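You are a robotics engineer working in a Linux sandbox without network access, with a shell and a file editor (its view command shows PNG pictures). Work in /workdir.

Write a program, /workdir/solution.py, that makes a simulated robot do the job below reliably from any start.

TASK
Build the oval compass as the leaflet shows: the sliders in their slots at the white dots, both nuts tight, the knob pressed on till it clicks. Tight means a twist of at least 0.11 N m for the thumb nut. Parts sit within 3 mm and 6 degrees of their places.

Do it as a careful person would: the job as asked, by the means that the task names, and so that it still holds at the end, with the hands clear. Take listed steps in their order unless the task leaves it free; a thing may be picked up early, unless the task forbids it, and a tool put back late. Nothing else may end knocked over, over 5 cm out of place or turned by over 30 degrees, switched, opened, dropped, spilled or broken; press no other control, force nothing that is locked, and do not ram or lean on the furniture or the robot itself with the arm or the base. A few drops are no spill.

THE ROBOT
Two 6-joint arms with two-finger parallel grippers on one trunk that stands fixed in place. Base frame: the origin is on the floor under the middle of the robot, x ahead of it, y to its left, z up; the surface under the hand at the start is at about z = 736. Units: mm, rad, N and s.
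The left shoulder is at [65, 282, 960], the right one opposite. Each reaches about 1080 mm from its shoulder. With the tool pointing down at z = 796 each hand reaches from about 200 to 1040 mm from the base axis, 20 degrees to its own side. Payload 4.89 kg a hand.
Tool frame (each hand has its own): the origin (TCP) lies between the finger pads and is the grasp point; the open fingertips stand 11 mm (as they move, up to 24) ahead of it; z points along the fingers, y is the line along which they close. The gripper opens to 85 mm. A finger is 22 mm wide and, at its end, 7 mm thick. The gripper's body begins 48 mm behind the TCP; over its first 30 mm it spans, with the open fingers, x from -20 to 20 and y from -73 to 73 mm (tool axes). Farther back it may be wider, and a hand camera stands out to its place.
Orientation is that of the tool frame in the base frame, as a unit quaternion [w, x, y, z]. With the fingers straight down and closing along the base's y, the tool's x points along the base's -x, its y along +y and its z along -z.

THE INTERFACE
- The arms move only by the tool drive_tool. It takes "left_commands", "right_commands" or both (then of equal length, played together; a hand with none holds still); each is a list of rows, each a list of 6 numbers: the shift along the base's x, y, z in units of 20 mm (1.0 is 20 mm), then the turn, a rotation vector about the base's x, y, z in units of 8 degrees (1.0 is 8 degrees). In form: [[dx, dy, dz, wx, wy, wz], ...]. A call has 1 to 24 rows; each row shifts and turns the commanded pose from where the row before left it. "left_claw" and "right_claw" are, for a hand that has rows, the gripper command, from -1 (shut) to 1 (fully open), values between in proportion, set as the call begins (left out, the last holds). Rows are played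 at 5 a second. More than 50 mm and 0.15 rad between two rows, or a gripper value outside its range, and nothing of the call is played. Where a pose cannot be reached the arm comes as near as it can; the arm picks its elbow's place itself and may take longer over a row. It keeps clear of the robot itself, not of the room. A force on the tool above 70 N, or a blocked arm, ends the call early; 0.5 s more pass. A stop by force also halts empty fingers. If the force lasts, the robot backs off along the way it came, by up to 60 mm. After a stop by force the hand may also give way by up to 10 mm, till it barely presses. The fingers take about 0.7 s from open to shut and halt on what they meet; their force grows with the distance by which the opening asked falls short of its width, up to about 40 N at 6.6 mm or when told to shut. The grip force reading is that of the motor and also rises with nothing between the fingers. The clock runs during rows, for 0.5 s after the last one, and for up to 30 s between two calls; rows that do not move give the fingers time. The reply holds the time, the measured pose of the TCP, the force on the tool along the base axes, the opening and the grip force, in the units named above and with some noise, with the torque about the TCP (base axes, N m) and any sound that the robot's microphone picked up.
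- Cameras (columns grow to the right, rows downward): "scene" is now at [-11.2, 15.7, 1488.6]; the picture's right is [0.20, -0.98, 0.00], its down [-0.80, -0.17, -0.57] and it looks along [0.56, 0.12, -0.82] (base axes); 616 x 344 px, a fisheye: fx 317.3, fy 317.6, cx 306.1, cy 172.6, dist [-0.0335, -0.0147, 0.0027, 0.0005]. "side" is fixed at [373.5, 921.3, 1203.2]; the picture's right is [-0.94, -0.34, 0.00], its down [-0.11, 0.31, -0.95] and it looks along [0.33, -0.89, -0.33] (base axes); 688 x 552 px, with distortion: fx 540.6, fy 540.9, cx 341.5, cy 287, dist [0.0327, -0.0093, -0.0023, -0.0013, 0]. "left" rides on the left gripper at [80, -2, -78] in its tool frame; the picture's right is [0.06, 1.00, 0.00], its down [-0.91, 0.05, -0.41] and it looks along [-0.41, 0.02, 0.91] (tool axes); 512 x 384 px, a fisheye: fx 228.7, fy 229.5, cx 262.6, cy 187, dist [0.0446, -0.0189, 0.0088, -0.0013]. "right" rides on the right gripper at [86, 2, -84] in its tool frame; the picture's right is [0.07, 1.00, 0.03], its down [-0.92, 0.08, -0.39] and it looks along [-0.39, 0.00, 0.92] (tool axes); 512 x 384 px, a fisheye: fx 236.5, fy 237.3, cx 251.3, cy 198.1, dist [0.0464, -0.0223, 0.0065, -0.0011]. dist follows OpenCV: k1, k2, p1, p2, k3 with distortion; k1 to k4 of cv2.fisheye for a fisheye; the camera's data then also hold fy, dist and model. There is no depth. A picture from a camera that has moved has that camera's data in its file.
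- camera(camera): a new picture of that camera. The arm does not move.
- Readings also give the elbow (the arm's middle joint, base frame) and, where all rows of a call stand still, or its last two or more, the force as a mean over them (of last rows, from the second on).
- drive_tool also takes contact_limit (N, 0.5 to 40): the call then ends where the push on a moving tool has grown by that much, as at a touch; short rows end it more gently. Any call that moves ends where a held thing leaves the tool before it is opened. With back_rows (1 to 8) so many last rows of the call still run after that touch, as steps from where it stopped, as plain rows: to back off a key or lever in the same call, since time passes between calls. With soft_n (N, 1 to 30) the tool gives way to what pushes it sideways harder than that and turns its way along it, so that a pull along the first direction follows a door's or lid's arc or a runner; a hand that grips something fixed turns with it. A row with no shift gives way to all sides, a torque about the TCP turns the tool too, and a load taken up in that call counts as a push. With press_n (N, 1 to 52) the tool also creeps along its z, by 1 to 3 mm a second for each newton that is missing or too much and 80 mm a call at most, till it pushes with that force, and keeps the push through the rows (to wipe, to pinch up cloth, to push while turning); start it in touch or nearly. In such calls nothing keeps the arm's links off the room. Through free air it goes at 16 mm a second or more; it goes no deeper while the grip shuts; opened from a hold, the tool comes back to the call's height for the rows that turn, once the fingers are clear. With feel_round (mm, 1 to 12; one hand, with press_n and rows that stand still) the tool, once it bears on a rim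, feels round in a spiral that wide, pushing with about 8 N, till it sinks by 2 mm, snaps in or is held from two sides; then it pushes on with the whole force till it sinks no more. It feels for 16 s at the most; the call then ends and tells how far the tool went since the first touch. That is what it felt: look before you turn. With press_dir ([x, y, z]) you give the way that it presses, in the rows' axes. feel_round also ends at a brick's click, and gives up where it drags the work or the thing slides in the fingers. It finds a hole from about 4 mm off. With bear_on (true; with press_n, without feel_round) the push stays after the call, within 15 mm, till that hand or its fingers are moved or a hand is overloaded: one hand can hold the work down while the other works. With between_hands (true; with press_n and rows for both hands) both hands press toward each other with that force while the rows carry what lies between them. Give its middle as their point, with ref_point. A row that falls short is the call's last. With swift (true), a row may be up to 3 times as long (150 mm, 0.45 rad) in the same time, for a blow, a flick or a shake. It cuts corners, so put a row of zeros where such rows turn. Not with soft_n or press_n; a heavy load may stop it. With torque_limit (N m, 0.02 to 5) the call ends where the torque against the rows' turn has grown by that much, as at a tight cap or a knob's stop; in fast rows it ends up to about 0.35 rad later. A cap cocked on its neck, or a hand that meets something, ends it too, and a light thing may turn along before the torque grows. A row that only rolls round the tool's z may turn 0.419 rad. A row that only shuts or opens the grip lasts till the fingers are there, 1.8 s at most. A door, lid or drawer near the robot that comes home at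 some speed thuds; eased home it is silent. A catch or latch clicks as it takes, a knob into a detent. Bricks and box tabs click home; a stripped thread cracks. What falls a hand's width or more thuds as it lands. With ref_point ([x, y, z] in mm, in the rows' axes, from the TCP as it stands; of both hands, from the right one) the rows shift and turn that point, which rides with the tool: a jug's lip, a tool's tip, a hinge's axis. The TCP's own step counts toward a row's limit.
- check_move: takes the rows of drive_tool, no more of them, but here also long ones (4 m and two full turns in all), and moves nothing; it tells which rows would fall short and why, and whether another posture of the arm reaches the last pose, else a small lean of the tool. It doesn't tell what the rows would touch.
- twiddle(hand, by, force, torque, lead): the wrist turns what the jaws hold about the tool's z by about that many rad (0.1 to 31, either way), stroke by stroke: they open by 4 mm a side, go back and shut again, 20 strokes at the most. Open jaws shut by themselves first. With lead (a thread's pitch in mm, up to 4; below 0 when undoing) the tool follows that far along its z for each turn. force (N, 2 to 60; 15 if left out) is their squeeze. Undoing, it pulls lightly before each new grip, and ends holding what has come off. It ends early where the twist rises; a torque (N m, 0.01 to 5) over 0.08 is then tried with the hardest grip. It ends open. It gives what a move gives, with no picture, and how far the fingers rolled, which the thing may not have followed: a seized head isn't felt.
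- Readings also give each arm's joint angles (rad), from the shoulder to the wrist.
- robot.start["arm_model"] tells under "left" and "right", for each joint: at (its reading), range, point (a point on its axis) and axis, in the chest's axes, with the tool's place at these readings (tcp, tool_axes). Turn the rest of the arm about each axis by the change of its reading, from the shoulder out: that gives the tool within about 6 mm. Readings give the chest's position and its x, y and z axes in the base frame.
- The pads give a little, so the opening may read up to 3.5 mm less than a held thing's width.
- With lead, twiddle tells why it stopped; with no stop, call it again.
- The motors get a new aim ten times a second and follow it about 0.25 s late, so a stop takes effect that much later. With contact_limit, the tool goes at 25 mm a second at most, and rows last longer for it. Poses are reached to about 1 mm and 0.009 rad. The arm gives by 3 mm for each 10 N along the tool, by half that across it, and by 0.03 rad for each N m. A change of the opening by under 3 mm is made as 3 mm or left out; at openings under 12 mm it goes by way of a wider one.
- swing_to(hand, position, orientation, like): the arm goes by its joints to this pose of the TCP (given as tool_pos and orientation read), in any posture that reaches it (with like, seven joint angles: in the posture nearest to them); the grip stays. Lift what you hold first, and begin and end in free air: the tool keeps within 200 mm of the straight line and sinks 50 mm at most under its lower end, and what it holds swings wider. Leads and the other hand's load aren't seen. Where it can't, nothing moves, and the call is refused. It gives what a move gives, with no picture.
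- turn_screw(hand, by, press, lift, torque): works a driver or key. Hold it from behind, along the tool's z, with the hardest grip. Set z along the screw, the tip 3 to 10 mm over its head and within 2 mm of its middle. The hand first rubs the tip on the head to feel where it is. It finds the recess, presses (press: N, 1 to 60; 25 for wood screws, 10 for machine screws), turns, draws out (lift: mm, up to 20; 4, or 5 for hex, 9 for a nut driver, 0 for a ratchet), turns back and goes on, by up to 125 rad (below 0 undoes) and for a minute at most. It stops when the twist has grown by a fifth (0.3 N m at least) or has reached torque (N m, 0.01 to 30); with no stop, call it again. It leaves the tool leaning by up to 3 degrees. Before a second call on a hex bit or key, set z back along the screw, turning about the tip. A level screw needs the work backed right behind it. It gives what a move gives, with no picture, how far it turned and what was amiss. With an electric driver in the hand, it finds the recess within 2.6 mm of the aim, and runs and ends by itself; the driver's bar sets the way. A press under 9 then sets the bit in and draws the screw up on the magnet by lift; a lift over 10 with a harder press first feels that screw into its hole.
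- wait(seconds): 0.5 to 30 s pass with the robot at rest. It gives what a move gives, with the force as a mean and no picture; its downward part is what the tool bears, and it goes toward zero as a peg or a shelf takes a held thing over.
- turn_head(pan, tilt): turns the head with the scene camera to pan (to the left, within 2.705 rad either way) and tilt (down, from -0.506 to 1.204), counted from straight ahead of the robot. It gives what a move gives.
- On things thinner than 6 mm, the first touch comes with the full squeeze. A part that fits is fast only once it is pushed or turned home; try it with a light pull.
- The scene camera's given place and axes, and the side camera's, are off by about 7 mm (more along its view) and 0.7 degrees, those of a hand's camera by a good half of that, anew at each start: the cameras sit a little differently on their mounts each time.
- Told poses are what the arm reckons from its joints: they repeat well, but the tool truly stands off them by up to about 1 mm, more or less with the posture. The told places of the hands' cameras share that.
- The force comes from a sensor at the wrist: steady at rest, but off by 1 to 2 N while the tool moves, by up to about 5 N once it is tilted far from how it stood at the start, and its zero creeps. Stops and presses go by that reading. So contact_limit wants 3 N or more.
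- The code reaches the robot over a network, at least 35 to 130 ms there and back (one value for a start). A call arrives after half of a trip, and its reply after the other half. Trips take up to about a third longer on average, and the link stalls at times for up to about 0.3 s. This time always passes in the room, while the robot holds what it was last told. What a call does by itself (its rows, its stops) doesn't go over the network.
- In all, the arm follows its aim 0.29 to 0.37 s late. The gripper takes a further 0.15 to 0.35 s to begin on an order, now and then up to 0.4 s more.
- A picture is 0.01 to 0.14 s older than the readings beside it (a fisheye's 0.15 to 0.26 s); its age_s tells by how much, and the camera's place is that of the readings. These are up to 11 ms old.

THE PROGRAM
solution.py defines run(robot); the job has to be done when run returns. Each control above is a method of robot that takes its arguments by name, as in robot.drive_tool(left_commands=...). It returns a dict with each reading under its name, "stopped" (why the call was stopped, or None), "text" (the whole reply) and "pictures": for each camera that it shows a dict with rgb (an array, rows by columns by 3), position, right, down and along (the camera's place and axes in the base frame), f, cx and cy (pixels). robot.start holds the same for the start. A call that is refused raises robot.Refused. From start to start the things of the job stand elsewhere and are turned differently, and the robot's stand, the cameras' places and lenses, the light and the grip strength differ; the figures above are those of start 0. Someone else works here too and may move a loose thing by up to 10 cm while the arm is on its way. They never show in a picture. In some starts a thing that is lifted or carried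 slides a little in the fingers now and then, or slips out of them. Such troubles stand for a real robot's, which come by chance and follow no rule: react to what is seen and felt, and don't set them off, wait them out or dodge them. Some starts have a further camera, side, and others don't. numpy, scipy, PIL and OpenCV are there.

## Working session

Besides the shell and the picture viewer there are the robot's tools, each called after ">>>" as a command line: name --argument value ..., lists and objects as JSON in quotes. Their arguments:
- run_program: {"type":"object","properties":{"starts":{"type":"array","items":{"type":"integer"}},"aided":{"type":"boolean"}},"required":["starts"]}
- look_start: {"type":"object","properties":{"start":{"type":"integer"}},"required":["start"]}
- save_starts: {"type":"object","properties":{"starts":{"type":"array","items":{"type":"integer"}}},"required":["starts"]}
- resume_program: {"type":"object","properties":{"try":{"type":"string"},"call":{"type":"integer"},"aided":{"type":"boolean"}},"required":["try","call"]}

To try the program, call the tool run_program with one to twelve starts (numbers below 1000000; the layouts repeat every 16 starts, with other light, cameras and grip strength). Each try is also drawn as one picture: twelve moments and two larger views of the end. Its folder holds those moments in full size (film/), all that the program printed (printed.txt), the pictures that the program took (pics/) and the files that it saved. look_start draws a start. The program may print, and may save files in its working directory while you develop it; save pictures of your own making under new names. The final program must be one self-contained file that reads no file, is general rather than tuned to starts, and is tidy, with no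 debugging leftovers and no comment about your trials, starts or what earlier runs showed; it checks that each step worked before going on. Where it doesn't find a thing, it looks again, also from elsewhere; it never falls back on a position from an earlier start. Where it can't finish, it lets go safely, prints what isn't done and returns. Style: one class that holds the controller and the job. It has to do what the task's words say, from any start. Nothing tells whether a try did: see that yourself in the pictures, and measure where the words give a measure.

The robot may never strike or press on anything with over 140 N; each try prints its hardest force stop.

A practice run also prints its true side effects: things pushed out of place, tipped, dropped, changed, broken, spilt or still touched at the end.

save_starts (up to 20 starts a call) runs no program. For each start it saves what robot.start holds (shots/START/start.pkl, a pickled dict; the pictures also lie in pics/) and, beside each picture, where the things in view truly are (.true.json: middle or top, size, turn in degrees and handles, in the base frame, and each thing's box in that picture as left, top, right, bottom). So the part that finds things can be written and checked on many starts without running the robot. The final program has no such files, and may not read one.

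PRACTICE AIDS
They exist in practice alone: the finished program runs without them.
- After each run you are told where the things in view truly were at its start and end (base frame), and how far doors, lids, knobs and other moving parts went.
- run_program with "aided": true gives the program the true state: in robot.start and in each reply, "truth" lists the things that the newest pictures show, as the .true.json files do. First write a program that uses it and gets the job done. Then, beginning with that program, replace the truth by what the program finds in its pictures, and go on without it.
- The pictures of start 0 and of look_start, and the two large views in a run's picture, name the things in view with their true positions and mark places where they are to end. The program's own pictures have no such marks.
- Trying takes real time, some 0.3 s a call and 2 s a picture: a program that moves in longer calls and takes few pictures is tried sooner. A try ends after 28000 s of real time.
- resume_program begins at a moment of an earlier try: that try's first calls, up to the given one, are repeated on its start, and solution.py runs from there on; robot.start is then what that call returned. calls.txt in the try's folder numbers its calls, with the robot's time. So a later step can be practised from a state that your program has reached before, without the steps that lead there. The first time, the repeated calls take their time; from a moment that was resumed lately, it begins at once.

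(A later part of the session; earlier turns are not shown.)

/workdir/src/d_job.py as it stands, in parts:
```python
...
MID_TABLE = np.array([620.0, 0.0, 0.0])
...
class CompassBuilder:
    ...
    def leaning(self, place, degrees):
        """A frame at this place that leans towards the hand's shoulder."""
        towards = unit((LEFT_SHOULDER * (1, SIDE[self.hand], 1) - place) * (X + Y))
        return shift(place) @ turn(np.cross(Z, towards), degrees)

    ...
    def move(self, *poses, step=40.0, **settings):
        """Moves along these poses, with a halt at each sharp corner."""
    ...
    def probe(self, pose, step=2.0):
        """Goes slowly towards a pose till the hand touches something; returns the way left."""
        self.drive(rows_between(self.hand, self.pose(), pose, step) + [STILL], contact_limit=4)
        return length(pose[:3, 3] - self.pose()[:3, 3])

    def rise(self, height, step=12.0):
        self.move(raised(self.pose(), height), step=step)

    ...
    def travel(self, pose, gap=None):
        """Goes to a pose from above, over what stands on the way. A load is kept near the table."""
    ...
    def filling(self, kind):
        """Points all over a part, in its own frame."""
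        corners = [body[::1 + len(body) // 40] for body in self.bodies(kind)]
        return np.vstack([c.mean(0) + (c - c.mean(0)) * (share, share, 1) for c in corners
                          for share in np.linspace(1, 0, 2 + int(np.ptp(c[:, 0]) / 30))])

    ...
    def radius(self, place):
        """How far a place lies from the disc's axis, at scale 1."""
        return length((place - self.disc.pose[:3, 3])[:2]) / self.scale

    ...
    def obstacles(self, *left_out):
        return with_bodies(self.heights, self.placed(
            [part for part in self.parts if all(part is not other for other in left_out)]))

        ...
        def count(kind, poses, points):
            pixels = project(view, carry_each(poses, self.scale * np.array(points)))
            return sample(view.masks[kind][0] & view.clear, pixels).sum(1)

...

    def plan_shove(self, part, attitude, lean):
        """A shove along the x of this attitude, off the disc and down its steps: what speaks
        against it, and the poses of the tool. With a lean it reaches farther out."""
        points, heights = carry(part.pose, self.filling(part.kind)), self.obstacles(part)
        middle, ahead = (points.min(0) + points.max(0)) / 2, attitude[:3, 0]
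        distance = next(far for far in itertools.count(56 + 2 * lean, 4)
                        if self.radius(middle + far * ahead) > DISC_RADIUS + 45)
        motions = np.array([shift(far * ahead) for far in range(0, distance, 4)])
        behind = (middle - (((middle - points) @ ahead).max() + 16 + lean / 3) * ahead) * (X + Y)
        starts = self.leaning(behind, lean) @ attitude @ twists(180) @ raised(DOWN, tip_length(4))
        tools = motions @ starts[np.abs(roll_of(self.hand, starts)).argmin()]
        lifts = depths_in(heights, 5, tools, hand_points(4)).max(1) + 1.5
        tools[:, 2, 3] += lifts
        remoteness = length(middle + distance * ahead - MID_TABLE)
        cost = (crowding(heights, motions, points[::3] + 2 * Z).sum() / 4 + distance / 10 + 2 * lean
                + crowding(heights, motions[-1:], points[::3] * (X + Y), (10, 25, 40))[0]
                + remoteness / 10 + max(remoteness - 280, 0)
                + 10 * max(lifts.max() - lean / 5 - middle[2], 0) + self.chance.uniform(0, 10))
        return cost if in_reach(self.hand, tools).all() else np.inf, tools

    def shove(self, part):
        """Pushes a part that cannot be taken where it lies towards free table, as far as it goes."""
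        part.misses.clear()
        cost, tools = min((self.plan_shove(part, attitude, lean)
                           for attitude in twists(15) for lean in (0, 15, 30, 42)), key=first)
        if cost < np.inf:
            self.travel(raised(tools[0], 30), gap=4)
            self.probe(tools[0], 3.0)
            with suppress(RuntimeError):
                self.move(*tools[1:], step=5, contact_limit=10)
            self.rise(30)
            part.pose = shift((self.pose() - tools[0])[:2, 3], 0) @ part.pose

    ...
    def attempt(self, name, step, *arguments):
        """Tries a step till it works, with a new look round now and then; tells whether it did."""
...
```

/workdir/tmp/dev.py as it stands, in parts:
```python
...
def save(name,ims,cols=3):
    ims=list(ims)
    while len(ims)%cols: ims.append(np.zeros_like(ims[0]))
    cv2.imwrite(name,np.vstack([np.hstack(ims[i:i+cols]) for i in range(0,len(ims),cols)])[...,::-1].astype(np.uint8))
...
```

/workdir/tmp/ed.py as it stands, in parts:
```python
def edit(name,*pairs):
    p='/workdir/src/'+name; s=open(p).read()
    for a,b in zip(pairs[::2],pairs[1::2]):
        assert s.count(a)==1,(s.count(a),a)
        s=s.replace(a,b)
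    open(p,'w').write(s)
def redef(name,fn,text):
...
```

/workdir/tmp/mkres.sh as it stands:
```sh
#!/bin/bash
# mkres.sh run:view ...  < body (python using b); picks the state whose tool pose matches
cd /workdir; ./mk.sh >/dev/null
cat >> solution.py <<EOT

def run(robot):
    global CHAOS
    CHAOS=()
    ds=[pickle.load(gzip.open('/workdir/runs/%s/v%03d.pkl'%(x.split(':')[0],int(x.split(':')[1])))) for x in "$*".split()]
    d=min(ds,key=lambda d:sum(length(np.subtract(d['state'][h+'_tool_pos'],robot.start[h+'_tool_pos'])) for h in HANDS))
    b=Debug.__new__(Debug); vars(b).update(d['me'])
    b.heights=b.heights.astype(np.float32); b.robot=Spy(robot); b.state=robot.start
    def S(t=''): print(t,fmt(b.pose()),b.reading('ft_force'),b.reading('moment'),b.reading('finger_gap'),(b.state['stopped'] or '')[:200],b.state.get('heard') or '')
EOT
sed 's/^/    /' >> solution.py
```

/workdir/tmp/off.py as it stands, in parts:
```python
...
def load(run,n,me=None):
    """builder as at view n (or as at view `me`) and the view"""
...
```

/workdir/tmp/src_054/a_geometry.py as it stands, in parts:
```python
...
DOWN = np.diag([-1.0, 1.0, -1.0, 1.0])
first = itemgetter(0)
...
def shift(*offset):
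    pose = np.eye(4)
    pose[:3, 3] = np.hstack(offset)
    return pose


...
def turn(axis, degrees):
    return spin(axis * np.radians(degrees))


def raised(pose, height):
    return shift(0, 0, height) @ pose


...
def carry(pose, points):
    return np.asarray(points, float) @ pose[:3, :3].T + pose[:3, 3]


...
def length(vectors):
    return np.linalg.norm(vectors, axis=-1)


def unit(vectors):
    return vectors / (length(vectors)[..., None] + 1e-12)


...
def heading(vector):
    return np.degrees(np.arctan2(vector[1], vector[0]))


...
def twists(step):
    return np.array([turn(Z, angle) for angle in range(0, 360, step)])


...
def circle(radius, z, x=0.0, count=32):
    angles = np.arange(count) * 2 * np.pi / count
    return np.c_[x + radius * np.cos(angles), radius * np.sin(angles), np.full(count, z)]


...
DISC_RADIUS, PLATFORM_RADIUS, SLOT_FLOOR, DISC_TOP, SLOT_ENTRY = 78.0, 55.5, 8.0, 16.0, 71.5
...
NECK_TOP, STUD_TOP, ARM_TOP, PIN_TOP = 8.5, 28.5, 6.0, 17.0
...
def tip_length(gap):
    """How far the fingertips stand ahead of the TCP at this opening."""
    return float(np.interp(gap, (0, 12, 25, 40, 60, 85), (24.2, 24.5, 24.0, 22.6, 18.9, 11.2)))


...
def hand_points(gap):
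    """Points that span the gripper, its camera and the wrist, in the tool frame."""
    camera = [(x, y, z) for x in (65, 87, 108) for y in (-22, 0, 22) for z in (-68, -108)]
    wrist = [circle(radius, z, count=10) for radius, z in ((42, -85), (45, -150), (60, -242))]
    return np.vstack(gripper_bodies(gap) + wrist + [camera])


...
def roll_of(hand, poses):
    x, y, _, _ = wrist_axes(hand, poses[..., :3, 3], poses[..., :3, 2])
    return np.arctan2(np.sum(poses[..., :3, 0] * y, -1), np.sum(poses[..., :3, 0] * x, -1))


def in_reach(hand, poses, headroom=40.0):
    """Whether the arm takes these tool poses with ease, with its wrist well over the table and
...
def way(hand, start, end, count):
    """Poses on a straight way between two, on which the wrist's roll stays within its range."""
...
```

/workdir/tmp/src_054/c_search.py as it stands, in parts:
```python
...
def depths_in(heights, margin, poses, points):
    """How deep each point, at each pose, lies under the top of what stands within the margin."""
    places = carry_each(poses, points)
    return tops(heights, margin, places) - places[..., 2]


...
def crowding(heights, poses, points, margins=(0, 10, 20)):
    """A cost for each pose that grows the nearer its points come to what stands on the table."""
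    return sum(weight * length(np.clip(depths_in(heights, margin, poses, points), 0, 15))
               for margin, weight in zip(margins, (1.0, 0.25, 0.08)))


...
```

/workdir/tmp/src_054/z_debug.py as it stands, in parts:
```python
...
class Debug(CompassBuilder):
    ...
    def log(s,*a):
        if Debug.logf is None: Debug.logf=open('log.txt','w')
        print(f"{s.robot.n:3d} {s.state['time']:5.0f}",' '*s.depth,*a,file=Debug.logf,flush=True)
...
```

```bash
cd /workdir && cat > tmp/t8.py <<'EOF'
import glob,re
for f in sorted(glob.glob('runs/0[3-5]*/log.txt')):
    L=open(f).read().split('\n'); out=[]; lying=False; gap=None
    for i,l in enumerate(L):
        m=re.search(r'measure \(pencil.*t([\d.]+)>',l)
        if m: lying=float(m.group(1))>45
        m=re.search(r'gap ([\d.]+)',l)
        if m: gap=m.group(1)
        m=re.search(r'grasp \(pencil, grip\(lean (\d+).*direct True.*-> None',l)
        if m and lying:
            r=next((x for x in L[i:] if re.search(r'fit_pencil|insert .*True',x)),'')
            out.append((m.group(1),gap,'OK' if 'insert' in r else r.split('RAISED')[-1][:30]))
    if out: print(f.split('/')[1],out)
EOF
python tmp/t8.py
```

```text
030_start208 [('60', '7.6', 'OK')]
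033_start218 [('30', '6.0', ' the pencil left the fingers')]
036_start311 [('68', '6.5', ' the pencil left the fingers'), ('68', '6.5', 'OK')]
041_start307 [('46', '6.7', ' the pencil left the fingers'), ('38', '5.9', ' the pencil left the fingers'), ('52', '6.7', ' the pencil left the fingers'), ('46', '5.9', ' the pencil left the fingers'), ('46', '5.9', ' the pencil left the fingers'), ('46', '5.9', 'OK')]
043_start327 [('68', '6.5', 'OK')]
043_start329 [('52', '6.0', 'OK')]
043_start334 [('52', '6.5', ' the pencil left the fingers'), ('52', '6.5', 'OK')]
051_start351 [('52', '6.8', ' the compass does not look as '), ('52', '6.8', ' the compass does not look as '), ('52', '6.1', 'OK'), ('60', '6.8', ' the compass does not look as ')]
053_start364 [('60', '6.4', 'OK')]
054_start371 [('60', '6.8', 'OK'), ('46', '6.8', 'OK')]
056_start372 [('52', '6.1', ' the pencil left the fingers'), ('52', '6.1', ' the pencil left the fingers'), ('52', '6.1', ' the pencil left the fingers'), ('52', '6.8', 'OK')]
```

```bash
cd /workdir && cat runs/054_start373/printed.txt; L=$(grep "arm left" runs/054_start373/log.txt | head -1 | awk '{print $1}'); tmp/lg 054_start373 $((L-8)) $((L+110)) 'fit |align|see_disc|see_arm|probe|drive' 150 | head -80
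```

```text
arm: the arm left the fingers
arm: the arm is not to be found
arm: the arm is not to be found
The compass is built.
views 112 real 1051 cpu 57
140 288 snap v45 left <[936.1 278.4 151.6] h179.9 t159.1>
140 288 sight_part (v45, arm) -> sight(0.93 [891. 180. 8.]) 
142 292 snap v46 left <[909.6 190.8 148.5] h-178.7 t155.9>
142 292 sight_part (v46, arm) -> sight(0.93 [890. 181. 8.]) 
142 292 measure (arm, (v45, v46), (sight(0.93 [891. 180. 8.]), sight(0.93 [890. 181. 8.]))) -> True arm <[892.7 179.5 -0.] h-90.3 t0.0>
142 292 choose_grip (arm, <[649. 168.9 16.2] h128.7 t0.0>, 6) -> (left, grip(lean 0 cost 8.3 direct True at [-68.6 0. 1.3])) 
146 305 grasp (arm, grip(lean 0 cost 8.3 direct True at [-68.7 0. 1.5])) -> None 
148 308 fit_arm () RAISED the arm left the fingers
149 311 recover () -> None 
151 316 snap v47 left <[931.8 271.3 138.4] h-179.8 t159.4>
151 316 sight_part (v47, arm) -> sight(0.95 [910. 193. 8.]) 
153 321 snap v48 left <[909.2 200.8 150.7] h176.0 t147.7>
153 321 sight_part (v48, arm) -> sight(0.90 [909. 195. 7.]) 
153 321 measure (arm, (v47, v48), (sight(0.95 [910. 193. 8.]), sight(0.90 [909. 195. 7.]))) -> True arm <[906.5 194. 12.1] h84.0 t131.0>
159 341 snap v49 left <[944. 289.6 153.7] h174.6 t153.8>
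159 341 sight_part (v49, arm) -> sight(0.93 [890. 194. 8.]) 
161 345 snap v50 left <[909.7 192.5 161.9] h172.5 t159.8>
161 345 sight_part (v50, arm) -> sight(0.93 [890. 197. 8.]) 
161 345 measure (arm, (v49, v50), (sight(0.93 [890. 194. 8.]), sight(0.93 [890. 197. 8.]))) -> True arm <[887.6 196.8 12.1] h81.4 t131.0>
167 363 snap v51 left <[946.1 291.5 164.9] h171.4 t160.5>
167 363 sight_part (v51, arm) -> sight(0.94 [873. 197. 8.]) 
169 367 snap v52 left <[913. 188. 130.8] h170.0 t163.8>
169 367 sight_part (v52, arm) -> sight(0.90 [874. 199. 8.]) 
169 367 measure (arm, (v51, v52), (sight(0.94 [873. 197. 8.]), sight(0.90 [874. 199. 8.]))) -> True arm <[871.5 199.1 12.1] h79.4 t131.0>
175 383 snap v53 left <[937.1 274.8 141.3] h169.3 t160.6>
175 383 sight_part (v53, arm) -> sight(0.92 [854. 202. 8.]) 
177 388 snap v54 left <[904. 186.5 113.4] h167.9 t168.0>
177 388 sight_part (v54, arm) -> sight(0.90 [855. 204. 8.]) 
177 388 measure (arm, (v53, v54), (sight(0.92 [854. 202. 8.]), sight(0.90 [855. 204. 8.]))) -> True arm <[853.3 203. 12.2] h77.3 t131.0>
183 403 snap v55 left <[931. 272.9 138.3] h166.9 t163.4>
183 403 sight_part (v55, arm) -> sight(0.92 [835. 205. 8.]) 
185 407 snap v56 left <[896.7 184.4 120.] h165.4 t175.7>
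185 407 sight_part (v56, arm) -> sight(0.91 [836. 207. 8.]) 
185 407 measure (arm, (v55, v56), (sight(0.92 [835. 205. 8.]), sight(0.91 [836. 207. 8.]))) -> True arm <[834.8 206.7 12.2] h74.9 t131.0>
191 422 snap v57 left <[922.8 263. 121.2] h164.8 t165.2>
191 422 sight_part (v57, arm) -> sight(0.92 [816. 211. 8.]) 
193 426 snap v58 left <[885.1 183.6 100.9] h162.6 t179.7>
193 426 sight_part (v58, arm) -> sight(0.89 [818. 213. 8.]) 
193 426 measure (arm, (v57, v58), (sight(0.92 [816. 211. 8.]), sight(0.89 [818. 213. 8.]))) -> True arm <[816.8 212.2 12.2] h-107.9 t131.0>
197 438 set_aside (arm) RAISED the arm is not to be found
197 438 fit_arm () RAISED the arm is not to be found
199 442 recover () -> None 
201 444 snap v59 left <[915.6 261.4 117.3] h162.1 t165.6>
201 444 sight_part (v59, arm) -> sight(0.89 [798. 217. 8.]) 
203 447 snap v60 left <[867.3 191.8 100.3] h163.7 t179.6>
203 447 sight_part (v60, arm) -> sight(0.82 [800. 220. 8.]) 
203 447 measure (arm, (v59, v60), (sight(0.89 [798. 217. 8.]), sight(0.82 [800. 220. 8.]))) -> True arm <[798.8 218.4 12.1] h-106.4 t131.0>
209 462 snap v61 left <[895.2 271.1 116.8] h163.7 t166.0>
209 462 sight_part (v61, arm) -> sight(0.90 [784. 221. 8.]) 
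211 465 snap v62 left <[854.1 197. 100.3] h165.3 t179.5>
211 465 sight_part (v62, arm) -> sight(0.82 [786. 224. 8.]) 
211 465 measure (arm, (v61, v62), (sight(0.90 [784. 221. 8.]), sight(0.82 [786. 224. 8.]))) -> True arm <[784.6 222.3 12.2] h-105.1 t131.0>
217 481 snap v63 left <[880. 275.8 117.4] h165.0 t165.9>
217 481 sight_part (v63, arm) -> sight(0.89 [766. 225. 8.]) 
219 484 snap v64 left <[836.8 203.6 100.9] h166.7 t179.7>
219 484 sight_part (v64, arm) -> sight(0.81 [768. 229. 8.]) 
219 484 measure (arm, (v63, v64), (sight(0.89 [766. 225. 8.]), sight(0.81 [768. 229. 8.]))) -> True arm <[767.1 226.7 12.1] h-103.5 t131.0>
225 499 snap v65 left <[860.9 284.1 117.3] h166.2 t165.2>
225 499 sight_part (v65, arm) -> sight(0.89 [749. 228. 8.]) 
227 502 snap v66 left <[820.4 207.6 100.3] h168.0 t179.8>
227 502 sight_part (v66, arm) -> sight(0.81 [751. 232. 8.]) 
227 502 measure (arm, (v65, v66), (sight(0.89 [749. 228. 8.]), sight(0.81 [751. 232. 8.]))) -> True arm <[750.3 230.1 12.2] h-102.3 t131.0>
233 517 snap v67 left <[843.7 288.5 116.7] h167.5 t166.0>
233 517 sight_part (v67, arm) -> sight(0.84 [730. 232. 8.]) 
235 520 snap v68 left <[803.6 227.7 100.7] h-179.3 t179.7>
235 520 sight_part (v68, arm) -> sight(0.81 [732. 235. 8.]) 
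235 520 measure (arm, (v67, v68), (sight(0.84 [730. 232. 8.]), sight(0.81 [732. 235. 8.]))) -> True arm <[731.7 233.5 12.1] h-89.3 t131.0>
241 535 snap v69 left <[809.3 312.6 117.4] h-179.5 t165.9>
241 535 sight_part (v69, arm) -> sight(0.85 [715. 230. 8.]) 
243 538 snap v70 left <[788.3 241.1 100.3] h-167.5 t179.6>
243 538 sight_part (v70, arm) -> sight(0.83 [716. 234. 8.]) 
243 538 measure (arm, (v69, v70), (sight(0.85 [715. 230. 8.]), sight(0.83 [716. 234. 8.]))) -> True arm <[715.5 232.3 12.1] h-78.0 t131.0>
247 551 set_aside (arm) RAISED the arm is not to be found
247 551 fit_arm () RAISED the arm is not to be found
249 554 recover () -> None 
251 556 snap v71 left <[776.5 324. 117.1] h-167.7 t165.8>
251 556 sight_part (v71, arm) -> sight(0.84 [698. 225. 8.]) 
253 559 snap v72 left <[766.3 252.3 100.4] h-154.5 t179.7>
253 559 sight_part (v72, arm) -> sight(0.89 [699. 229. 8.]) 
253 559 measure (arm, (v71, v72), (sight(0.84 [698. 225. 8.]), sight(0.89 [699. 229. 8.]))) -> True arm <[698.6 227.4 12.1] h-64.6 t131.0>
```

```bash
cd /workdir && tmp/lg 054_start373 153 159 'fit |align|snap|sight' 170; tmp/lg 054_start373 253 320 'fit |align|see_disc|see_arm|probe|snap|sight' 170 | head -50; grep -c "measure (arm.*t131" runs/0[3-5]*/log.txt | grep -v ":0"; grep -c "measure (arm.*t90" runs/0[3-5]*/log.txt | grep -v ":0"
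```

```text
153 321 measure (arm, (v47, v48), (sight(0.95 [910. 193. 8.]), sight(0.90 [909. 195. 7.]))) -> True arm <[906.5 194. 12.1] h84.0 t131.0>
155 330 drive 12 c4 <[934.8 180.5 35.] h174.3 t179.7> F [-0.6, -0.1, 1.2] M 0.01 gap 4.0 
155 330 probe (<[935.5 180.9 34.5] h174.0 t180.0>, 3.00) -> 0.97 
156 335 drive 17 c4 <[905.8 183.8 42.1] h173.8 t179.6> F [0.1, -0.2, 0.0] M -0.01 gap 4.0 
156 335 probe (<[905.7 184.1 43.5] h174.0 t180.0>) -> 1.48 
253 559 measure (arm, (v71, v72), (sight(0.84 [698. 225. 8.]), sight(0.89 [699. 229. 8.]))) -> True arm <[698.6 227.4 12.1] h-64.6 t131.0>
255 566 drive 12 c4 <[721.4 249.2 34.4] h-154.5 t179.7> F [-0.3, -0.4, 1.0] M -0.01 gap 3.5 
256 570 drive 17 c4 <[694.4 236.6 44.4] h-155.0 t179.6> F [-0.3, 0.0, 0.6] M -0.01 gap 3.5 
261 577 measure (arm, (v73, v74), (sight(0.84 [685. 217. 8.]), sight(0.88 [686. 221. 8.]))) -> True arm <[685.7 219.3 12.2] h-51.6 t131.0>
263 585 drive 12 c4 <[703.8 245.8 34.7] h-141.7 t179.7> F [-0.4, 0.0, 0.8] M -0.01 gap 3.2 
264 589 drive 17 c4 <[679.5 226.8 44.5] h-141.7 t179.5> F [0.2, -0.3, 0.2] M -0.01 gap 3.2 
269 596 measure (arm, (v75, v76), (sight(0.81 [675. 213. 7.]), sight(0.90 [675. 210. 8.]))) -> True arm <[674.8 209. 12.2] h-30.6 t131.0>
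271 604 drive 12 c4 <[681.3 239.7 35.] h-120.5 t179.8> F [-0.6, -0.1, 1.0] M -0.01 gap 4.5 
272 608 drive 17 c4 <[667.8 214.6 43.] h-121.0 t179.7> F [0.4, -0.1, 0.3] M -0.01 gap 4.5 
277 616 measure (arm, (v77, v78), (sight(0.84 [671. 202. 7.]), sight(0.83 [668. 196. 7.]))) -> True arm <[671.4 200.8 9.9] h-23.8 t81.1>
279 624 drive 12 c4 <[674.3 233.4 37.4] h-113.8 t179.7> F [-0.3, -0.3, 0.7] M -0.01 gap 4.5 
280 628 drive 17 c4 <[663. 205.8 44.4] h-113.8 t179.5> F [0.2, 0.2, 0.7] M 0.0 gap 4.5 
285 635 measure (arm, (v79, v80), (sight(0.91 [675. 212. 8.]), sight(0.90 [676. 212. 8.]))) -> True arm <[676.3 214.4 0.] h-19.2 t0.0>
285 635 choose_grip (arm, None, 6) -> (left, grip(lean 0 cost 8.3 direct False at [-68.6 0. 1.3])) 
287 643 drive 10 c4 <[612.1 236.4 24.8] h160.9 t179.8> F [0.0, 0.0, 0.7] M -0.01 gap 33.5 
288 644 drive 2 0 {} <[612.1 236.4 24.9] h160.9 t179.8> F [0.0, -0.1, 0.8] M -0.01 gap 21.5 
288 644 grasp (arm, grip(lean 0 cost 8.3 direct False at [-67.9 0. 0.8])) -> None 
289 646 free_spot () -> <[530. 50. 0.] h-60.0 t0.0> 
292 656 drive 10 c4 <[495.6 108.6 25.1] h120.0 t179.8> F [0.0, -0.4, 0.9] M -0.01 gap 21.5 TOUCH
294 659 put_down () -> None 
294 659 set_aside (arm) -> None 
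296 662 see_slider (v81, slider, <[0. -40. 8.] h-90.0 t0.0>) -> True slider <[693.7 113.6 7.8] h-14.2 t0.0>(0.38, 0.56) disc h75.3
296 662 fit_slider (0) -> None 
298 666 see_slider (v82, slider, <[30. 0. 8.] h0.0 t0.0>) -> True slider <[663.2 151.7 7.8] h75.2 t0.0>(0.38, 0.55) disc h75.4
298 666 fit_slider (1) -> None 
302 671 measure (arm, (v83, v84), (sight(0.91 [527. 49. 8.]), sight(0.91 [527. 50. 8.]))) -> True arm <[529.8 50.1 0.] h-59.9 t0.0>
302 671 choose_grip (arm, <[649.3 169. 16.2] h128.8 t0.0>, 6) -> (left, grip(lean 0 cost 0.8 direct True at [-9.8 0. 1.3])) 
304 679 drive 10 c4 <[525.1 59.2 25.1] h119.8 t180.0> F [0.1, -0.3, 1.3] M -0.01 gap 34.0 
305 681 drive 2 0 {} <[525.2 59.2 25.1] h119.8 t180.0> F [-0.4, -0.3, 2.0] M 0.0 gap 21.5 
305 681 grasp (arm, grip(lean 0 cost 0.8 direct True at [-10.2 0. 1.])) -> None 
309 690 see_held (v85) -> None arm <[625.8 192.8 51.6] h128.5 t0.6>
311 695 drive 6 c4 <[655.5 160.9 65.7] h-50.7 t179.5> F [-0.4, -0.8, 0.6] M -0.01 gap 21.5 
313 701 drive 21 c4 <[656.4 160.5 41.6] h-50.8 t179.7> F [-0.6, -0.5, 2.2] M -0.01 gap 21.5 TOUCH
313 701 insert (<[655.7 160.7 41.8] h-50.8 t179.6>, 19.59) -> True 
319 716 drive 9 c4 <[639.3 181.4 50.2] h129.0 t179.7> F [-0.1, -0.6, 0.7] M -0.01 gap 15.5 
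320 717 drive 2 0 {} <[639.3 181.4 50.2] h129.0 t179.7> F [-0.3, -0.6, 0.5] M -0.01 gap 6.0 
320 717 grasp (arm, ns) -> None 
runs/045_start330/log.txt:1
runs/053_start367/log.txt:1
runs/054_start373/log.txt:15
runs/035_start210/log.txt:1
runs/044_start330/log.txt:1
runs/045_start330/log.txt:1
runs/047_start344/log.txt:1
```

```bash
cd /workdir && cat > tmp/e1.py <<'EOF'
exec(open('/workdir/tmp/ed.py').read())
redef('d_job.py','topple_arm','''
    def topple_arm(self):
        """Pushes an arm that stands on its edge or on its pin over, towards its underside. The
        fingers rise as they push, so that it rolls and does not slide."""
        pose = self.arm.pose
        ahead = unit(np.cross(Z, pose[:3, 0]))
        ahead *= -1 if ahead @ pose[:3, 2] > 0 else 1
        place = carry(pose, (-3, 0, ARM_TOP / 2)) + tip_length(4) * Z
        tools = shift(place) @ turn(Z, heading(ahead)) @ twists(180) @ DOWN
        tool = tools[np.abs(roll_of(self.hand, tools)).argmin()]
        self.travel(shift(25 * Z - 28 * ahead) @ tool, gap=4)
        for up, along in ((-7.5, -28), (-7.5, -22), (5.5, -11), (7, 3)):
            self.probe(shift(up * Z + along * ahead) @ tool)
        self.rise(30)
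''')
EOF
python tmp/e1.py && tmp/mkres.sh 054_start373:48 <<'EOF'
b.attempt('arm',b.find,b.arm)
EOF
```

```text
(no output)
```

>>> resume_program --try "054_start373" --call 153 --aided true

```text
start 373: the program ran to its end; ended at 430 s after 44 calls; force stops 0; side effects: none; picture: runs/057_start373/film.png
truly, at the start (base frame, mm): slotted disc middle [708.0, 170.0, 747.0], turned 75.0 degrees; stud slider middle [675.0, -106.0, 754.0], turned 128.0 degrees; stud slider middle [536.0, -68.0, 754.0], turned -170.0 degrees; drawing arm middle [892.0, 179.0, 748.0], turned -90.0 degrees; collared pencil middle [844.0, -90.0, 791.0], turned -107.0 degrees; thumb nut middle [852.0, 47.0, 746.0], turned 0.0 degrees; thumb nut middle [708.0, -32.0, 746.0], turned -162.0 degrees; guide knob middle [865.0, -1.0, 748.0], turned 77.0 degrees; stem cap middle [626.0, 458.0, 767.0], turned -40.0 degrees; arm rest middle [744.0, 351.0, 748.0], turned -101.0 degrees; stem cap middle [598.0, 481.0, 767.0], turned -40.0 degrees; stem cap middle [654.0, 492.0, 767.0], turned -40.0 degrees; stem cap middle [571.0, 505.0, 767.0], turned -40.0 degrees; stem cap middle [627.0, 515.0, 767.0], turned -40.0 degrees; peg block middle [612.0, 498.0, 752.0], turned -40.0 degrees; stem cap middle [599.0, 538.0, 767.0], turned -40.0 degrees
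truly, at the end (base frame, mm): slotted disc middle [655.0, 124.0, 747.0], turned 75.0 degrees; stud slider middle [693.0, 114.0, 761.0], turned 167.0 degrees; stud slider middle [663.0, 152.0, 761.0], turned -105.0 degrees; drawing arm middle [842.0, 200.0, 748.0], turned -96.0 degrees; collared pencil middle [844.0, -90.0, 791.0], turned -107.0 degrees; thumb nut middle [852.0, 47.0, 746.0], turned 0.0 degrees; thumb nut middle [708.0, -32.0, 746.0], turned -162.0 degrees; guide knob middle [865.0, -1.0, 748.0], turned 77.0 degrees; leaflet middle [1060.0, 56.0, 875.0], turned -83.0 degrees; arm rest middle [744.0, 351.0, 748.0], turned -101.0 degrees; pencil holder middle [844.0, -90.0, 757.0], turned -107.0 degrees; lead tube middle [826.0, 516.0, 781.0], turned -56.0 degrees; lead tube middle [864.0, 541.0, 781.0], turned -56.0 degrees; set case middle [698.0, -433.0, 745.0], turned -70.0 degrees; lead tube middle [901.0, 567.0, 781.0], turned -56.0 degrees; lead tube middle [799.0, 555.0, 781.0], turned -56.0 degrees
```

```bash
cd /workdir && tmp/lg 057_start373 0 2000 'fit |snap|sight_part|align|see_disc|see_arm|probe' 190 | head -40
```

```text
 4 329 measure (arm, (v0, v1), (sight(0.94 [909. 191. 8.]), sight(0.91 [910. 195. 8.]))) -> True arm <[906.5 194.3 12.1] h84.0 t131.0> ERR [-0.3 0.6 0.6] true yaw -96.0 tilt 131
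 6 339 drive 18 c4 <[935.3 188.4 37.1] h174.0 t179.9> F [-0.3, -0.1, 0.2] M 0.0 gap 4.0 TOUCH
 7 341 drive 7 c4 <[934.6 188. 35.7] h174.0 t179.9> F [-0.7, -0.3, -0.3] M -0.01 gap 4.0 TOUCH
 8 343 drive 9 c4 <[920.2 190.4 40.] h174.0 t179.9> F [-0.4, -0.6, 0.0] M 0.0 gap 4.0 
 9 346 drive 9 c4 <[905.4 190.4 41.3] h174.0 t179.7> F [0.2, 0.2, 0.1] M -0.01 gap 4.0 
 14 356 measure (arm, (v2, v3), (sight(0.92 [886. 193. 8.]), sight(0.92 [888. 197. 8.]))) -> True arm <[884.7 196.1 12.1] h84.0 t131.0> ERR [-0. 0.5 0.6] true yaw -96.0 tilt 131
 16 365 drive 18 c4 <[914.9 189.8 27.5] h173.9 t179.7> F [-0.5, 0.1, 0.3] M 0.0 gap 4.0 
 17 367 drive 5 c4 <[908.6 190.5 27.6] h173.9 t179.7> F [0.1, 0.2, 0.3] M 0.0 gap 4.0 
 18 370 drive 10 c4 <[897.6 191.7 39.7] h173.9 t179.6> F [-0.2, 0.1, 0.0] M -0.02 gap 4.0 
 19 373 drive 9 c4 <[884. 193.2 41.4] h173.9 t179.7> F [-0.1, 0.3, -0.1] M 0.0 gap 2.8 
 24 383 measure (arm, (v4, v5), (sight(0.93 [864. 196. 8.]), sight(0.90 [866. 199. 8.]))) -> True arm <[863.4 198.5 12.2] h83.6 t131.0> ERR [0.6 0.8 0.6] true yaw -97.0 tilt 131
 26 391 drive 18 c4 <[893.5 192.5 26.8] h173.3 t179.9> F [-0.6, -0.3, 0.4] M 0.0 gap 4.0 
 27 393 drive 5 c4 <[887.7 192.9 27.6] h173.3 t179.9> F [-0.2, 0.1, 0.2] M -0.01 gap 4.0 
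 28 396 drive 10 c4 <[876.2 194. 40.2] h173.9 t179.7> F [0.1, -0.1, -0.4] M -0.01 gap 4.0 
 29 398 drive 9 c4 <[862.4 194.9 41.8] h173.3 t179.9> F [-0.7, -0.2, -0.1] M -0.01 gap 4.0 
 34 406 measure (arm, (v6, v7), (sight(0.78 [856. 200. 11.]), sight(0.80 [856. 200. 11.]))) -> True arm <[850.1 199.2 10.8] h-96.5 t90.0> ERR [0.3 0.2 0.7] true yaw -97.0 tilt 90
 36 416 drive 18 c4 <[881.1 198.8 27.5] h173.7 t179.7> F [-0.1, 0.3, 0.2] M -0.01 gap 4.0 
 37 418 drive 4 c4 <[875. 199.3 27.6] h173.2 t179.8> F [0.2, -0.2, 0.5] M 0.0 gap 4.0 
 38 420 drive 10 c4 <[864.5 200.2 40.3] h173.2 t179.8> F [0.0, 0.1, 0.1] M 0.0 gap 4.0 
 39 423 drive 9 c4 <[849.7 201.8 42.] h173.7 t179.7> F [-0.5, -0.5, 0.4] M -0.01 gap 4.0 
 44 430 measure (arm, (v8, v9), (sight(0.89 [840. 202. 8.]), sight(0.92 [840. 202. 8.]))) -> True arm <[842.4 200.3 -0.] h-96.3 t0.0> ERR [0.4 0.3 0.3] true yaw -96.0 tilt 0
 44 430 choose_grip (arm, None, 6) -> (left, grip(lean 0 cost 0.8 direct False at [-9.8 0. 1.3])) 
```

```bash
cd /workdir && cat > tmp/e1.py <<'EOF'
exec(open('/workdir/tmp/ed.py').read())
redef('d_job.py','topple_arm','''
    def topple_arm(self):
        """Tips an arm that stands on its edge or on its pin over, towards its underside. The push
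        is brisk and rising, or it would only slide."""
        pose = self.arm.pose
        ahead = unit(np.cross(Z, pose[:3, 0]))
        ahead *= -1 if ahead @ pose[:3, 2] > 0 else 1
        place = carry(pose, (-3, 0, ARM_TOP / 2)) + tip_length(4) * Z
        tools = shift(place) @ turn(Z, heading(ahead)) @ twists(180) @ DOWN
        tool = tools[np.abs(roll_of(self.hand, tools)).argmin()]
        self.travel(shift(25 * Z - 30 * ahead) @ tool, gap=4)
        self.probe(shift(-7.5 * Z - 30 * ahead) @ tool, 3.0)
        self.move(shift(14 * Z + 4 * ahead) @ tool, step=45)
        self.rise(20)
''')
EOF
python tmp/e1.py && tmp/mkres.sh 057_start373:3 054_start373:48 <<'EOF'
b.attempt('arm',b.find,b.arm)
EOF
```

```text
(no output)
```

>>> resume_program --try "054_start373" --call 153 --aided true

```text
start 373: the program ran to its end; ended at 391 s after 28 calls; force stops 0; side effects: none; picture: runs/058_start373/film.png
truly, at the start (base frame, mm): slotted disc middle [708.0, 170.0, 747.0], turned 75.0 degrees; stud slider middle [675.0, -106.0, 754.0], turned 128.0 degrees; stud slider middle [536.0, -68.0, 754.0], turned -170.0 degrees; drawing arm middle [892.0, 179.0, 748.0], turned -90.0 degrees; collared pencil middle [844.0, -90.0, 791.0], turned -107.0 degrees; thumb nut middle [852.0, 47.0, 746.0], turned 0.0 degrees; thumb nut middle [708.0, -32.0, 746.0], turned -162.0 degrees; guide knob middle [865.0, -1.0, 748.0], turned 77.0 degrees; stem cap middle [626.0, 458.0, 767.0], turned -40.0 degrees; arm rest middle [744.0, 351.0, 748.0], turned -101.0 degrees; stem cap middle [598.0, 481.0, 767.0], turned -40.0 degrees; stem cap middle [654.0, 492.0, 767.0], turned -40.0 degrees; stem cap middle [571.0, 505.0, 767.0], turned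 -40.0 degrees; stem cap middle [627.0, 515.0, 767.0], turned -40.0 degrees; peg block middle [612.0, 498.0, 752.0], turned -40.0 degrees; stem cap middle [599.0, 538.0, 767.0], turned -40.0 degrees
truly, at the end (base frame, mm): slotted disc middle [655.0, 124.0, 747.0], turned 75.0 degrees; stud slider middle [693.0, 114.0, 761.0], turned 167.0 degrees; stud slider middle [663.0, 152.0, 761.0], turned -105.0 degrees; drawing arm middle [886.0, 196.0, 748.0], turned -96.0 degrees; collared pencil middle [844.0, -90.0, 791.0], turned -107.0 degrees; thumb nut middle [852.0, 47.0, 746.0], turned 0.0 degrees; thumb nut middle [708.0, -32.0, 746.0], turned -162.0 degrees; guide knob middle [865.0, -1.0, 748.0], turned 77.0 degrees; leaflet middle [1060.0, 56.0, 875.0], turned -83.0 degrees; arm rest middle [744.0, 351.0, 748.0], turned -101.0 degrees; pencil holder middle [844.0, -90.0, 757.0], turned -107.0 degrees; lead tube middle [826.0, 516.0, 781.0], turned -56.0 degrees; lead tube middle [864.0, 541.0, 781.0], turned -56.0 degrees; set case middle [698.0, -433.0, 745.0], turned -70.0 degrees; set case middle [729.0, -533.0, 745.0], turned -84.0 degrees; lead tube middle [901.0, 567.0, 781.0], turned -56.0 degrees
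```

```bash
cd /workdir && tmp/lg 058_start373 0 2000 'fit |snap|sight_part|align|see_disc|see_arm|probe' 190 | head -40
```

```text
 4 329 measure (arm, (v0, v1), (sight(0.94 [909. 191. 8.]), sight(0.92 [910. 194. 8.]))) -> True arm <[906.5 194.2 12.1] h84.0 t131.0> ERR [-0.2 0.6 0.6] true yaw -96.0 tilt 131
 6 338 drive 12 c4 <[938.2 187.4 41.9] h174.2 t179.7> F [-0.6, -0.7, -0.5] M -0.01 gap 4.0 TOUCH
 12 349 measure (arm, (v2, v3), (sight(0.93 [909. 191. 8.]), sight(0.91 [910. 194. 8.]))) -> True arm <[906.5 194.1 12.1] h84.0 t131.0> ERR [-0.3 0.4 0.6] true yaw -96.0 tilt 131
 14 358 drive 12 c4 <[938.2 187.9 41.8] h174.2 t179.9> F [-0.2, -0.4, 0.4] M 0.0 gap 4.0 TOUCH
 20 370 measure (arm, (v4, v5), (sight(0.93 [908. 191. 8.]), sight(0.91 [909. 195. 8.]))) -> True arm <[904.7 194.3 12.1] h83.7 t131.0> ERR [-0. 0.6 0.6] true yaw -96.0 tilt 131
 22 379 drive 12 c4 <[936.2 187.3 37.1] h173.8 t179.9> F [-0.8, 0.0, 0.5] M -0.01 gap 3.5 TOUCH
 28 391 measure (arm, (v6, v7), (sight(0.91 [884. 197. 8.]), sight(0.93 [884. 197. 8.]))) -> True arm <[886.6 196.4 0.] h-95.9 t0.0> ERR [0.6 0.4 0.3] true yaw -96.0 tilt 0
 28 391 choose_grip (arm, None, 6) -> (left, grip(lean 30 cost 25.9 direct False at [-69.1 0. 6.8])) 
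```

```bash
cd /workdir && cat > tmp/e1.py <<'EOF'
exec(open('/workdir/tmp/ed.py').read())
redef('d_job.py','topple_arm','''
    def topple_arm(self):
        """Tips an arm that stands on its edge or on its pin over, towards its underside. The push
        is brisk and rising, or it would only slide."""
        place = carry(self.arm.pose, (-3, 0, ARM_TOP / 2))
        ahead = unit(np.cross(Z, self.arm.pose[:3, 0]))
        ahead *= -1 if ahead @ self.arm.pose[:3, 2] > 0 else 1
        tools = np.array([self.pusher(place - 30 * ahead - 7.5 * Z, ahead, lean) for lean in PUSH_LEANS])
        push = shift(34 * ahead + 21 * Z)
        tool = tools[np.argmax(in_reach(self.hand, tools) & in_reach(self.hand, push @ tools))]
        self.travel(raised(tool, 32), gap=4)
        self.probe(tool, 3.0)
        self.move(push @ tool, step=45)
        self.rise(20)
''')
redef('d_job.py','plan_shove','''
    def pusher(self, place, ahead, lean):
        """The tool's pose with its shut fingers at this place, ready to push that way. With a lean
        it reaches farther out, but has to stand back a little."""
        frame = self.leaning(place + lean * (Z - ahead) / 4, lean) @ turn(Z, heading(ahead))
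        tools = frame @ twists(180) @ raised(DOWN, tip_length(4))
        return tools[np.abs(roll_of(self.hand, tools)).argmin()]

    def plan_shove(self, part, ahead, lean):
        """A shove that way, off the disc and down its steps: what speaks against it, and the poses
        of the tool."""
        points, heights = carry(part.pose, self.filling(part.kind)), self.obstacles(part)
        middle = (points.min(0) + points.max(0)) / 2
        distance = next(far for far in itertools.count(56 + 2 * lean, 4)
                        if self.radius(middle + far * ahead) > DISC_RADIUS + 45)
        motions = np.array([shift(far * ahead) for far in range(0, distance, 4)])
        behind = middle - (((middle - points) @ ahead).max() + 16) * ahead
        tools = motions @ self.pusher(behind * (X + Y), ahead, lean)
        lifts = depths_in(heights, 5, tools, hand_points(4)).max(1) + 1.5
        tools[:, 2, 3] += lifts
        remoteness = length(middle + distance * ahead - MID_TABLE)
        cost = (crowding(heights, motions, points[::3] + 2 * Z).sum() / 4 + distance / 10 + 2 * lean
                + crowding(heights, motions[-1:], points[::3] * (X + Y), (10, 25, 40))[0]
                + remoteness / 10 + max(remoteness - 280, 0)
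                + 10 * max(lifts.max() - middle[2], 0) + self.chance.uniform(0, 10))
        return cost if in_reach(self.hand, tools).all() else np.inf, tools
''')
edit('d_job.py','''        cost, tools = min((self.plan_shove(part, attitude, lean)
                           for attitude in twists(15) for lean in (0, 15, 30, 42)), key=first)
''','''        cost, tools = min((self.plan_shove(part, ahead, lean)
                           for ahead in circle(1, 0, count=24) for lean in PUSH_LEANS), key=first)
''','SPOTS = ','PUSH_LEANS = (0, 15, 30, 42)\nSPOTS = ')
EOF
python tmp/e1.py && tmp/mkres.sh 054_start373:48 <<'EOF'
b.attempt('arm',b.find,b.arm)
EOF
```

```text
(no output)
```

>>> resume_program --try "054_start373" --call 153 --aided true

```text
start 373: the program ran to its end; ended at 510 s after 78 calls; force stops 0; side effects: none; picture: runs/059_start373/film.png
truly, at the start (base frame, mm): slotted disc middle [708.0, 170.0, 747.0], turned 75.0 degrees; stud slider middle [675.0, -106.0, 754.0], turned 128.0 degrees; stud slider middle [536.0, -68.0, 754.0], turned -170.0 degrees; drawing arm middle [892.0, 179.0, 748.0], turned -90.0 degrees; collared pencil middle [844.0, -90.0, 791.0], turned -107.0 degrees; thumb nut middle [852.0, 47.0, 746.0], turned 0.0 degrees; thumb nut middle [708.0, -32.0, 746.0], turned -162.0 degrees; guide knob middle [865.0, -1.0, 748.0], turned 77.0 degrees; stem cap middle [626.0, 458.0, 767.0], turned -40.0 degrees; arm rest middle [744.0, 351.0, 748.0], turned -101.0 degrees; stem cap middle [598.0, 481.0, 767.0], turned -40.0 degrees; stem cap middle [654.0, 492.0, 767.0], turned -40.0 degrees; stem cap middle [571.0, 505.0, 767.0], turned -40.0 degrees; stem cap middle [627.0, 515.0, 767.0],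 turned -40.0 degrees; peg block middle [612.0, 498.0, 752.0], turned -40.0 degrees; stem cap middle [599.0, 538.0, 767.0], turned -40.0 degrees
truly, at the end (base frame, mm): slotted disc middle [655.0, 124.0, 747.0], turned 75.0 degrees; stud slider middle [693.0, 114.0, 761.0], turned 167.0 degrees; stud slider middle [663.0, 152.0, 761.0], turned -105.0 degrees; drawing arm middle [883.0, 198.0, 748.0], turned -100.0 degrees; collared pencil middle [844.0, -90.0, 791.0], turned -107.0 degrees; thumb nut middle [852.0, 47.0, 746.0], turned 0.0 degrees; thumb nut middle [708.0, -32.0, 746.0], turned -162.0 degrees; guide knob middle [865.0, -1.0, 748.0], turned 77.0 degrees; leaflet middle [1062.0, 55.0, 875.0], turned -83.0 degrees; arm rest middle [744.0, 351.0, 748.0], turned -101.0 degrees; pencil holder middle [844.0, -90.0, 757.0], turned -107.0 degrees; lead tube middle [826.0, 516.0, 781.0], turned -56.0 degrees; lead tube middle [864.0, 541.0, 781.0], turned -56.0 degrees; set case middle [698.0, -433.0, 745.0], turned -70.0 degrees; set case middle [729.0, -533.0, 745.0], turned -84.0 degrees; lead tube middle [901.0, 567.0, 781.0], turned -56.0 degrees
arm: the arm is not to be found
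```

```bash
cd /workdir && tmp/lg 059_start373 0 2000 'fit |snap|sight_part|align|see_disc|see_arm|probe' 190 | head -40
```

```text
 4 329 measure (arm, (v0, v1), (sight(0.94 [909. 191. 8.]), sight(0.92 [910. 194. 8.]))) -> True arm <[906.6 194.2 12.1] h84.0 t131.0> ERR [-0.2 0.6 0.6] true yaw -96.0 tilt 131
 6 338 drive 12 c4 <[935.7 188.4 44.2] h174.4 t165.0> F [-0.5, -0.4, 0.3] M 0.02 gap 4.0 TOUCH
 12 349 measure (arm, (v2, v3), (sight(0.94 [909. 192. 8.]), sight(0.92 [911. 194. 8.]))) -> True arm <[906.5 194.1 12.1] h84.0 t131.0> ERR [-0.3 0.5 0.6] true yaw -96.0 tilt 131
 14 358 drive 12 c4 <[935.2 188.8 42.2] h174.1 t165.1> F [0.0, -0.3, 0.0] M 0.02 gap 4.0 TOUCH
 20 369 measure (arm, (v4, v5), (sight(0.93 [909. 192. 8.]), sight(0.91 [910. 194. 8.]))) -> True arm <[906.4 194.1 12.1] h84.0 t131.0> ERR [-0.3 0.5 0.6] true yaw -96.0 tilt 131
 22 378 drive 12 c4 <[935.2 189.2 40.2] h174.3 t164.9> F [-0.5, -0.3, 0.1] M 0.02 gap 3.5 TOUCH
 28 390 measure (arm, (v6, v7), (sight(0.94 [911. 191. 8.]), sight(0.94 [912. 194. 8.]))) -> True arm <[908.2 193.9 12.1] h83.9 t131.0> ERR [-0.6 0.3 0.6] true yaw -96.0 tilt 131
 30 398 drive 12 c4 <[937.7 188.8 43.1] h174.2 t164.9> F [-0.7, -0.2, 0.1] M 0.03 gap 3.5 TOUCH
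 36 409 measure (arm, (v8, v9), (sight(0.93 [911. 192. 8.]), sight(0.94 [912. 194. 8.]))) -> True arm <[908.3 193.9 12.1] h83.9 t131.0> ERR [-0.4 0.3 0.6] true yaw -96.0 tilt 131
 38 418 drive 12 c4 <[937.4 188.9 42.] h174.3 t165.0> F [-0.2, -0.3, 0.1] M 0.02 gap 3.2 TOUCH
 44 429 measure (arm, (v10, v11), (sight(0.93 [911. 191. 8.]), sight(0.93 [912. 194. 8.]))) -> True arm <[908.2 193.7 12.1] h83.9 t131.0> ERR [-0.6 0. 0.6] true yaw -96.0 tilt 131
 46 437 drive 12 c4 <[937.5 188.1 41.5] h174.2 t165.0> F [-0.6, -0.3, 1.0] M 0.03 gap 4.5 TOUCH
 50 443 recover () -> None 
 54 451 measure (arm, (v12, v13), (sight(0.93 [911. 191. 8.]), sight(0.94 [912. 194. 8.]))) -> True arm <[908.3 193.8 12.1] h83.9 t131.0> ERR [-0.5 0.1 0.6] true yaw -96.0 tilt 131
 56 459 drive 12 c4 <[938.1 188.3 42.4] h173.9 t165.0> F [-0.5, 0.0, 0.7] M 0.02 gap 3.2 TOUCH
 62 471 measure (arm, (v14, v15), (sight(0.93 [911. 191. 8.]), sight(0.93 [912. 194. 8.]))) -> True arm <[908.1 193.8 12.1] h83.9 t131.0> ERR [-0.6 0.1 0.6] true yaw -96.0 tilt 131
 64 479 drive 12 c4 <[937.1 188.6 39.8] h174.4 t164.9> F [-0.7, -0.6, 0.5] M 0.03 gap 4.5 TOUCH
 70 490 measure (arm, (v16, v17), (sight(0.93 [902. 193. 8.]), sight(0.93 [902. 195. 8.]))) -> True arm <[898.9 195.1 12.1] h79.6 t131.0> ERR [0.1 -0.1 0.6] true yaw -100.0 tilt 131
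 72 499 drive 12 c4 <[930.5 186.8 26.3] h169.6 t179.7> F [-0.1, -0.2, 0.4] M -0.01 gap 4.5 
 78 510 measure (arm, (v18, v19), (sight(0.92 [881. 200. 8.]), sight(0.96 [881. 199. 8.]))) -> True arm <[883.5 197.9 -0.] h79.3 t0.0> ERR [0.5 -0.1 0.3] true yaw -100.0 tilt 0
 78 510 choose_grip (arm, None, 6) -> (left, grip(lean 0 cost 8.3 direct False at [-68.6 0. 1.3])) 
```

```bash
cd /workdir && cat > tmp/e1.py <<'EOF'
exec(open('/workdir/tmp/ed.py').read())
edit('d_job.py','''        self.probe(tool, 3.0)
        self.move(push @ tool, step=45)
''','''        if self.probe(tool, 3.0) < 4:
            self.move(push @ tool, step=45)
        else:
            self.probe(shift(25 * ahead) @ tool)
''','''        is brisk and rising, or it would only slide."""''','''        is brisk and rising; where there is no room for that, a slow one slides it clear first."""''')
EOF
python tmp/e1.py && tmp/mkres.sh 054_start373:48 <<'EOF'
b.attempt('arm',b.find,b.arm)
EOF
```

```text
(no output)
```

>>> resume_program --try "054_start373" --call 153 --aided true

```text
start 373: the program ran to its end; ended at 373 s after 20 calls; force stops 0; side effects: none; picture: runs/060_start373/film.png
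truly, at the start (base frame, mm): slotted disc middle [708.0, 170.0, 747.0], turned 75.0 degrees; stud slider middle [675.0, -106.0, 754.0], turned 128.0 degrees; stud slider middle [536.0, -68.0, 754.0], turned -170.0 degrees; drawing arm middle [892.0, 179.0, 748.0], turned -90.0 degrees; collared pencil middle [844.0, -90.0, 791.0], turned -107.0 degrees; thumb nut middle [852.0, 47.0, 746.0], turned 0.0 degrees; thumb nut middle [708.0, -32.0, 746.0], turned -162.0 degrees; guide knob middle [865.0, -1.0, 748.0], turned 77.0 degrees; stem cap middle [626.0, 458.0, 767.0], turned -40.0 degrees; arm rest middle [744.0, 351.0, 748.0], turned -101.0 degrees; stem cap middle [598.0, 481.0, 767.0], turned -40.0 degrees; stem cap middle [654.0, 492.0, 767.0], turned -40.0 degrees; stem cap middle [571.0, 505.0, 767.0], turned -40.0 degrees; stem cap middle [627.0, 515.0, 767.0], turned -40.0 degrees; peg block middle [612.0, 498.0, 752.0], turned -40.0 degrees; stem cap middle [599.0, 538.0, 767.0], turned -40.0 degrees
truly, at the end (base frame, mm): slotted disc middle [655.0, 124.0, 747.0], turned 75.0 degrees; stud slider middle [693.0, 114.0, 761.0], turned 167.0 degrees; stud slider middle [663.0, 152.0, 761.0], turned -105.0 degrees; drawing arm middle [877.0, 196.0, 748.0], turned -95.0 degrees; collared pencil middle [844.0, -90.0, 791.0], turned -107.0 degrees; thumb nut middle [852.0, 47.0, 746.0], turned 0.0 degrees; thumb nut middle [708.0, -32.0, 746.0], turned -162.0 degrees; guide knob middle [865.0, -1.0, 748.0], turned 77.0 degrees; leaflet middle [1060.0, 56.0, 875.0], turned -83.0 degrees; arm rest middle [744.0, 351.0, 748.0], turned -101.0 degrees; pencil holder middle [844.0, -90.0, 757.0], turned -107.0 degrees; lead tube middle [826.0, 516.0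, 781.0], turned -56.0 degrees; lead tube middle [864.0, 541.0, 781.0], turned -56.0 degrees; set case middle [698.0, -433.0, 745.0], turned -70.0 degrees; lead tube middle [901.0, 567.0, 781.0], turned -56.0 degrees; set case middle [729.0, -533.0, 745.0], turned -84.0 degrees
```

```bash
cd /workdir && tmp/lg 060_start373 0 2000 'fit |snap|sight_part|align|see_disc|see_arm|probe' 190 | head -20; python - <<'EOF'
exec(open('/workdir/tmp/off.py').read())
save('tmp/x.png',[load('054_start373',n)[1].rgb[::-1,::-1] for n in (46,48)],2)
EOF
```

```text
 4 329 measure (arm, (v0, v1), (sight(0.94 [910. 191. 8.]), sight(0.92 [910. 195. 8.]))) -> True arm <[906.6 194.2 12.1] h84.0 t131.0> ERR [-0.2 0.6 0.6] true yaw -96.0 tilt 131
 6 338 drive 12 c4 <[935.6 188.6 43.5] h174.2 t165.0> F [-0.3, 0.0, 0.1] M 0.02 gap 4.0 TOUCH
 7 342 drive 16 c4 <[912. 191.4 30.4] h174.8 t164.9> F [-0.2, -0.3, 0.2] M 0.03 gap 4.0 
 12 352 measure (arm, (v2, v3), (sight(0.93 [895. 192. 8.]), sight(0.92 [897. 196. 8.]))) -> True arm <[893.3 195.2 12.2] h84.5 t131.0> ERR [0.6 0.6 0.6] true yaw -95.0 tilt 131
 14 361 drive 12 c4 <[925.8 190.3 26.2] h174.7 t179.7> F [-0.6, -0.1, -0.1] M 0.01 gap 4.0 
 20 373 measure (arm, (v4, v5), (sight(0.91 [875. 198. 8.]), sight(0.93 [875. 198. 8.]))) -> True arm <[877.2 196.7 -0.] h-95.4 t0.0> ERR [0.2 0.7 0.3] true yaw -95.0 tilt 0
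 20 373 choose_grip (arm, None, 6) -> (left, grip(lean 0 cost 8.3 direct False at [-68.6 0. 1.3])) 
```

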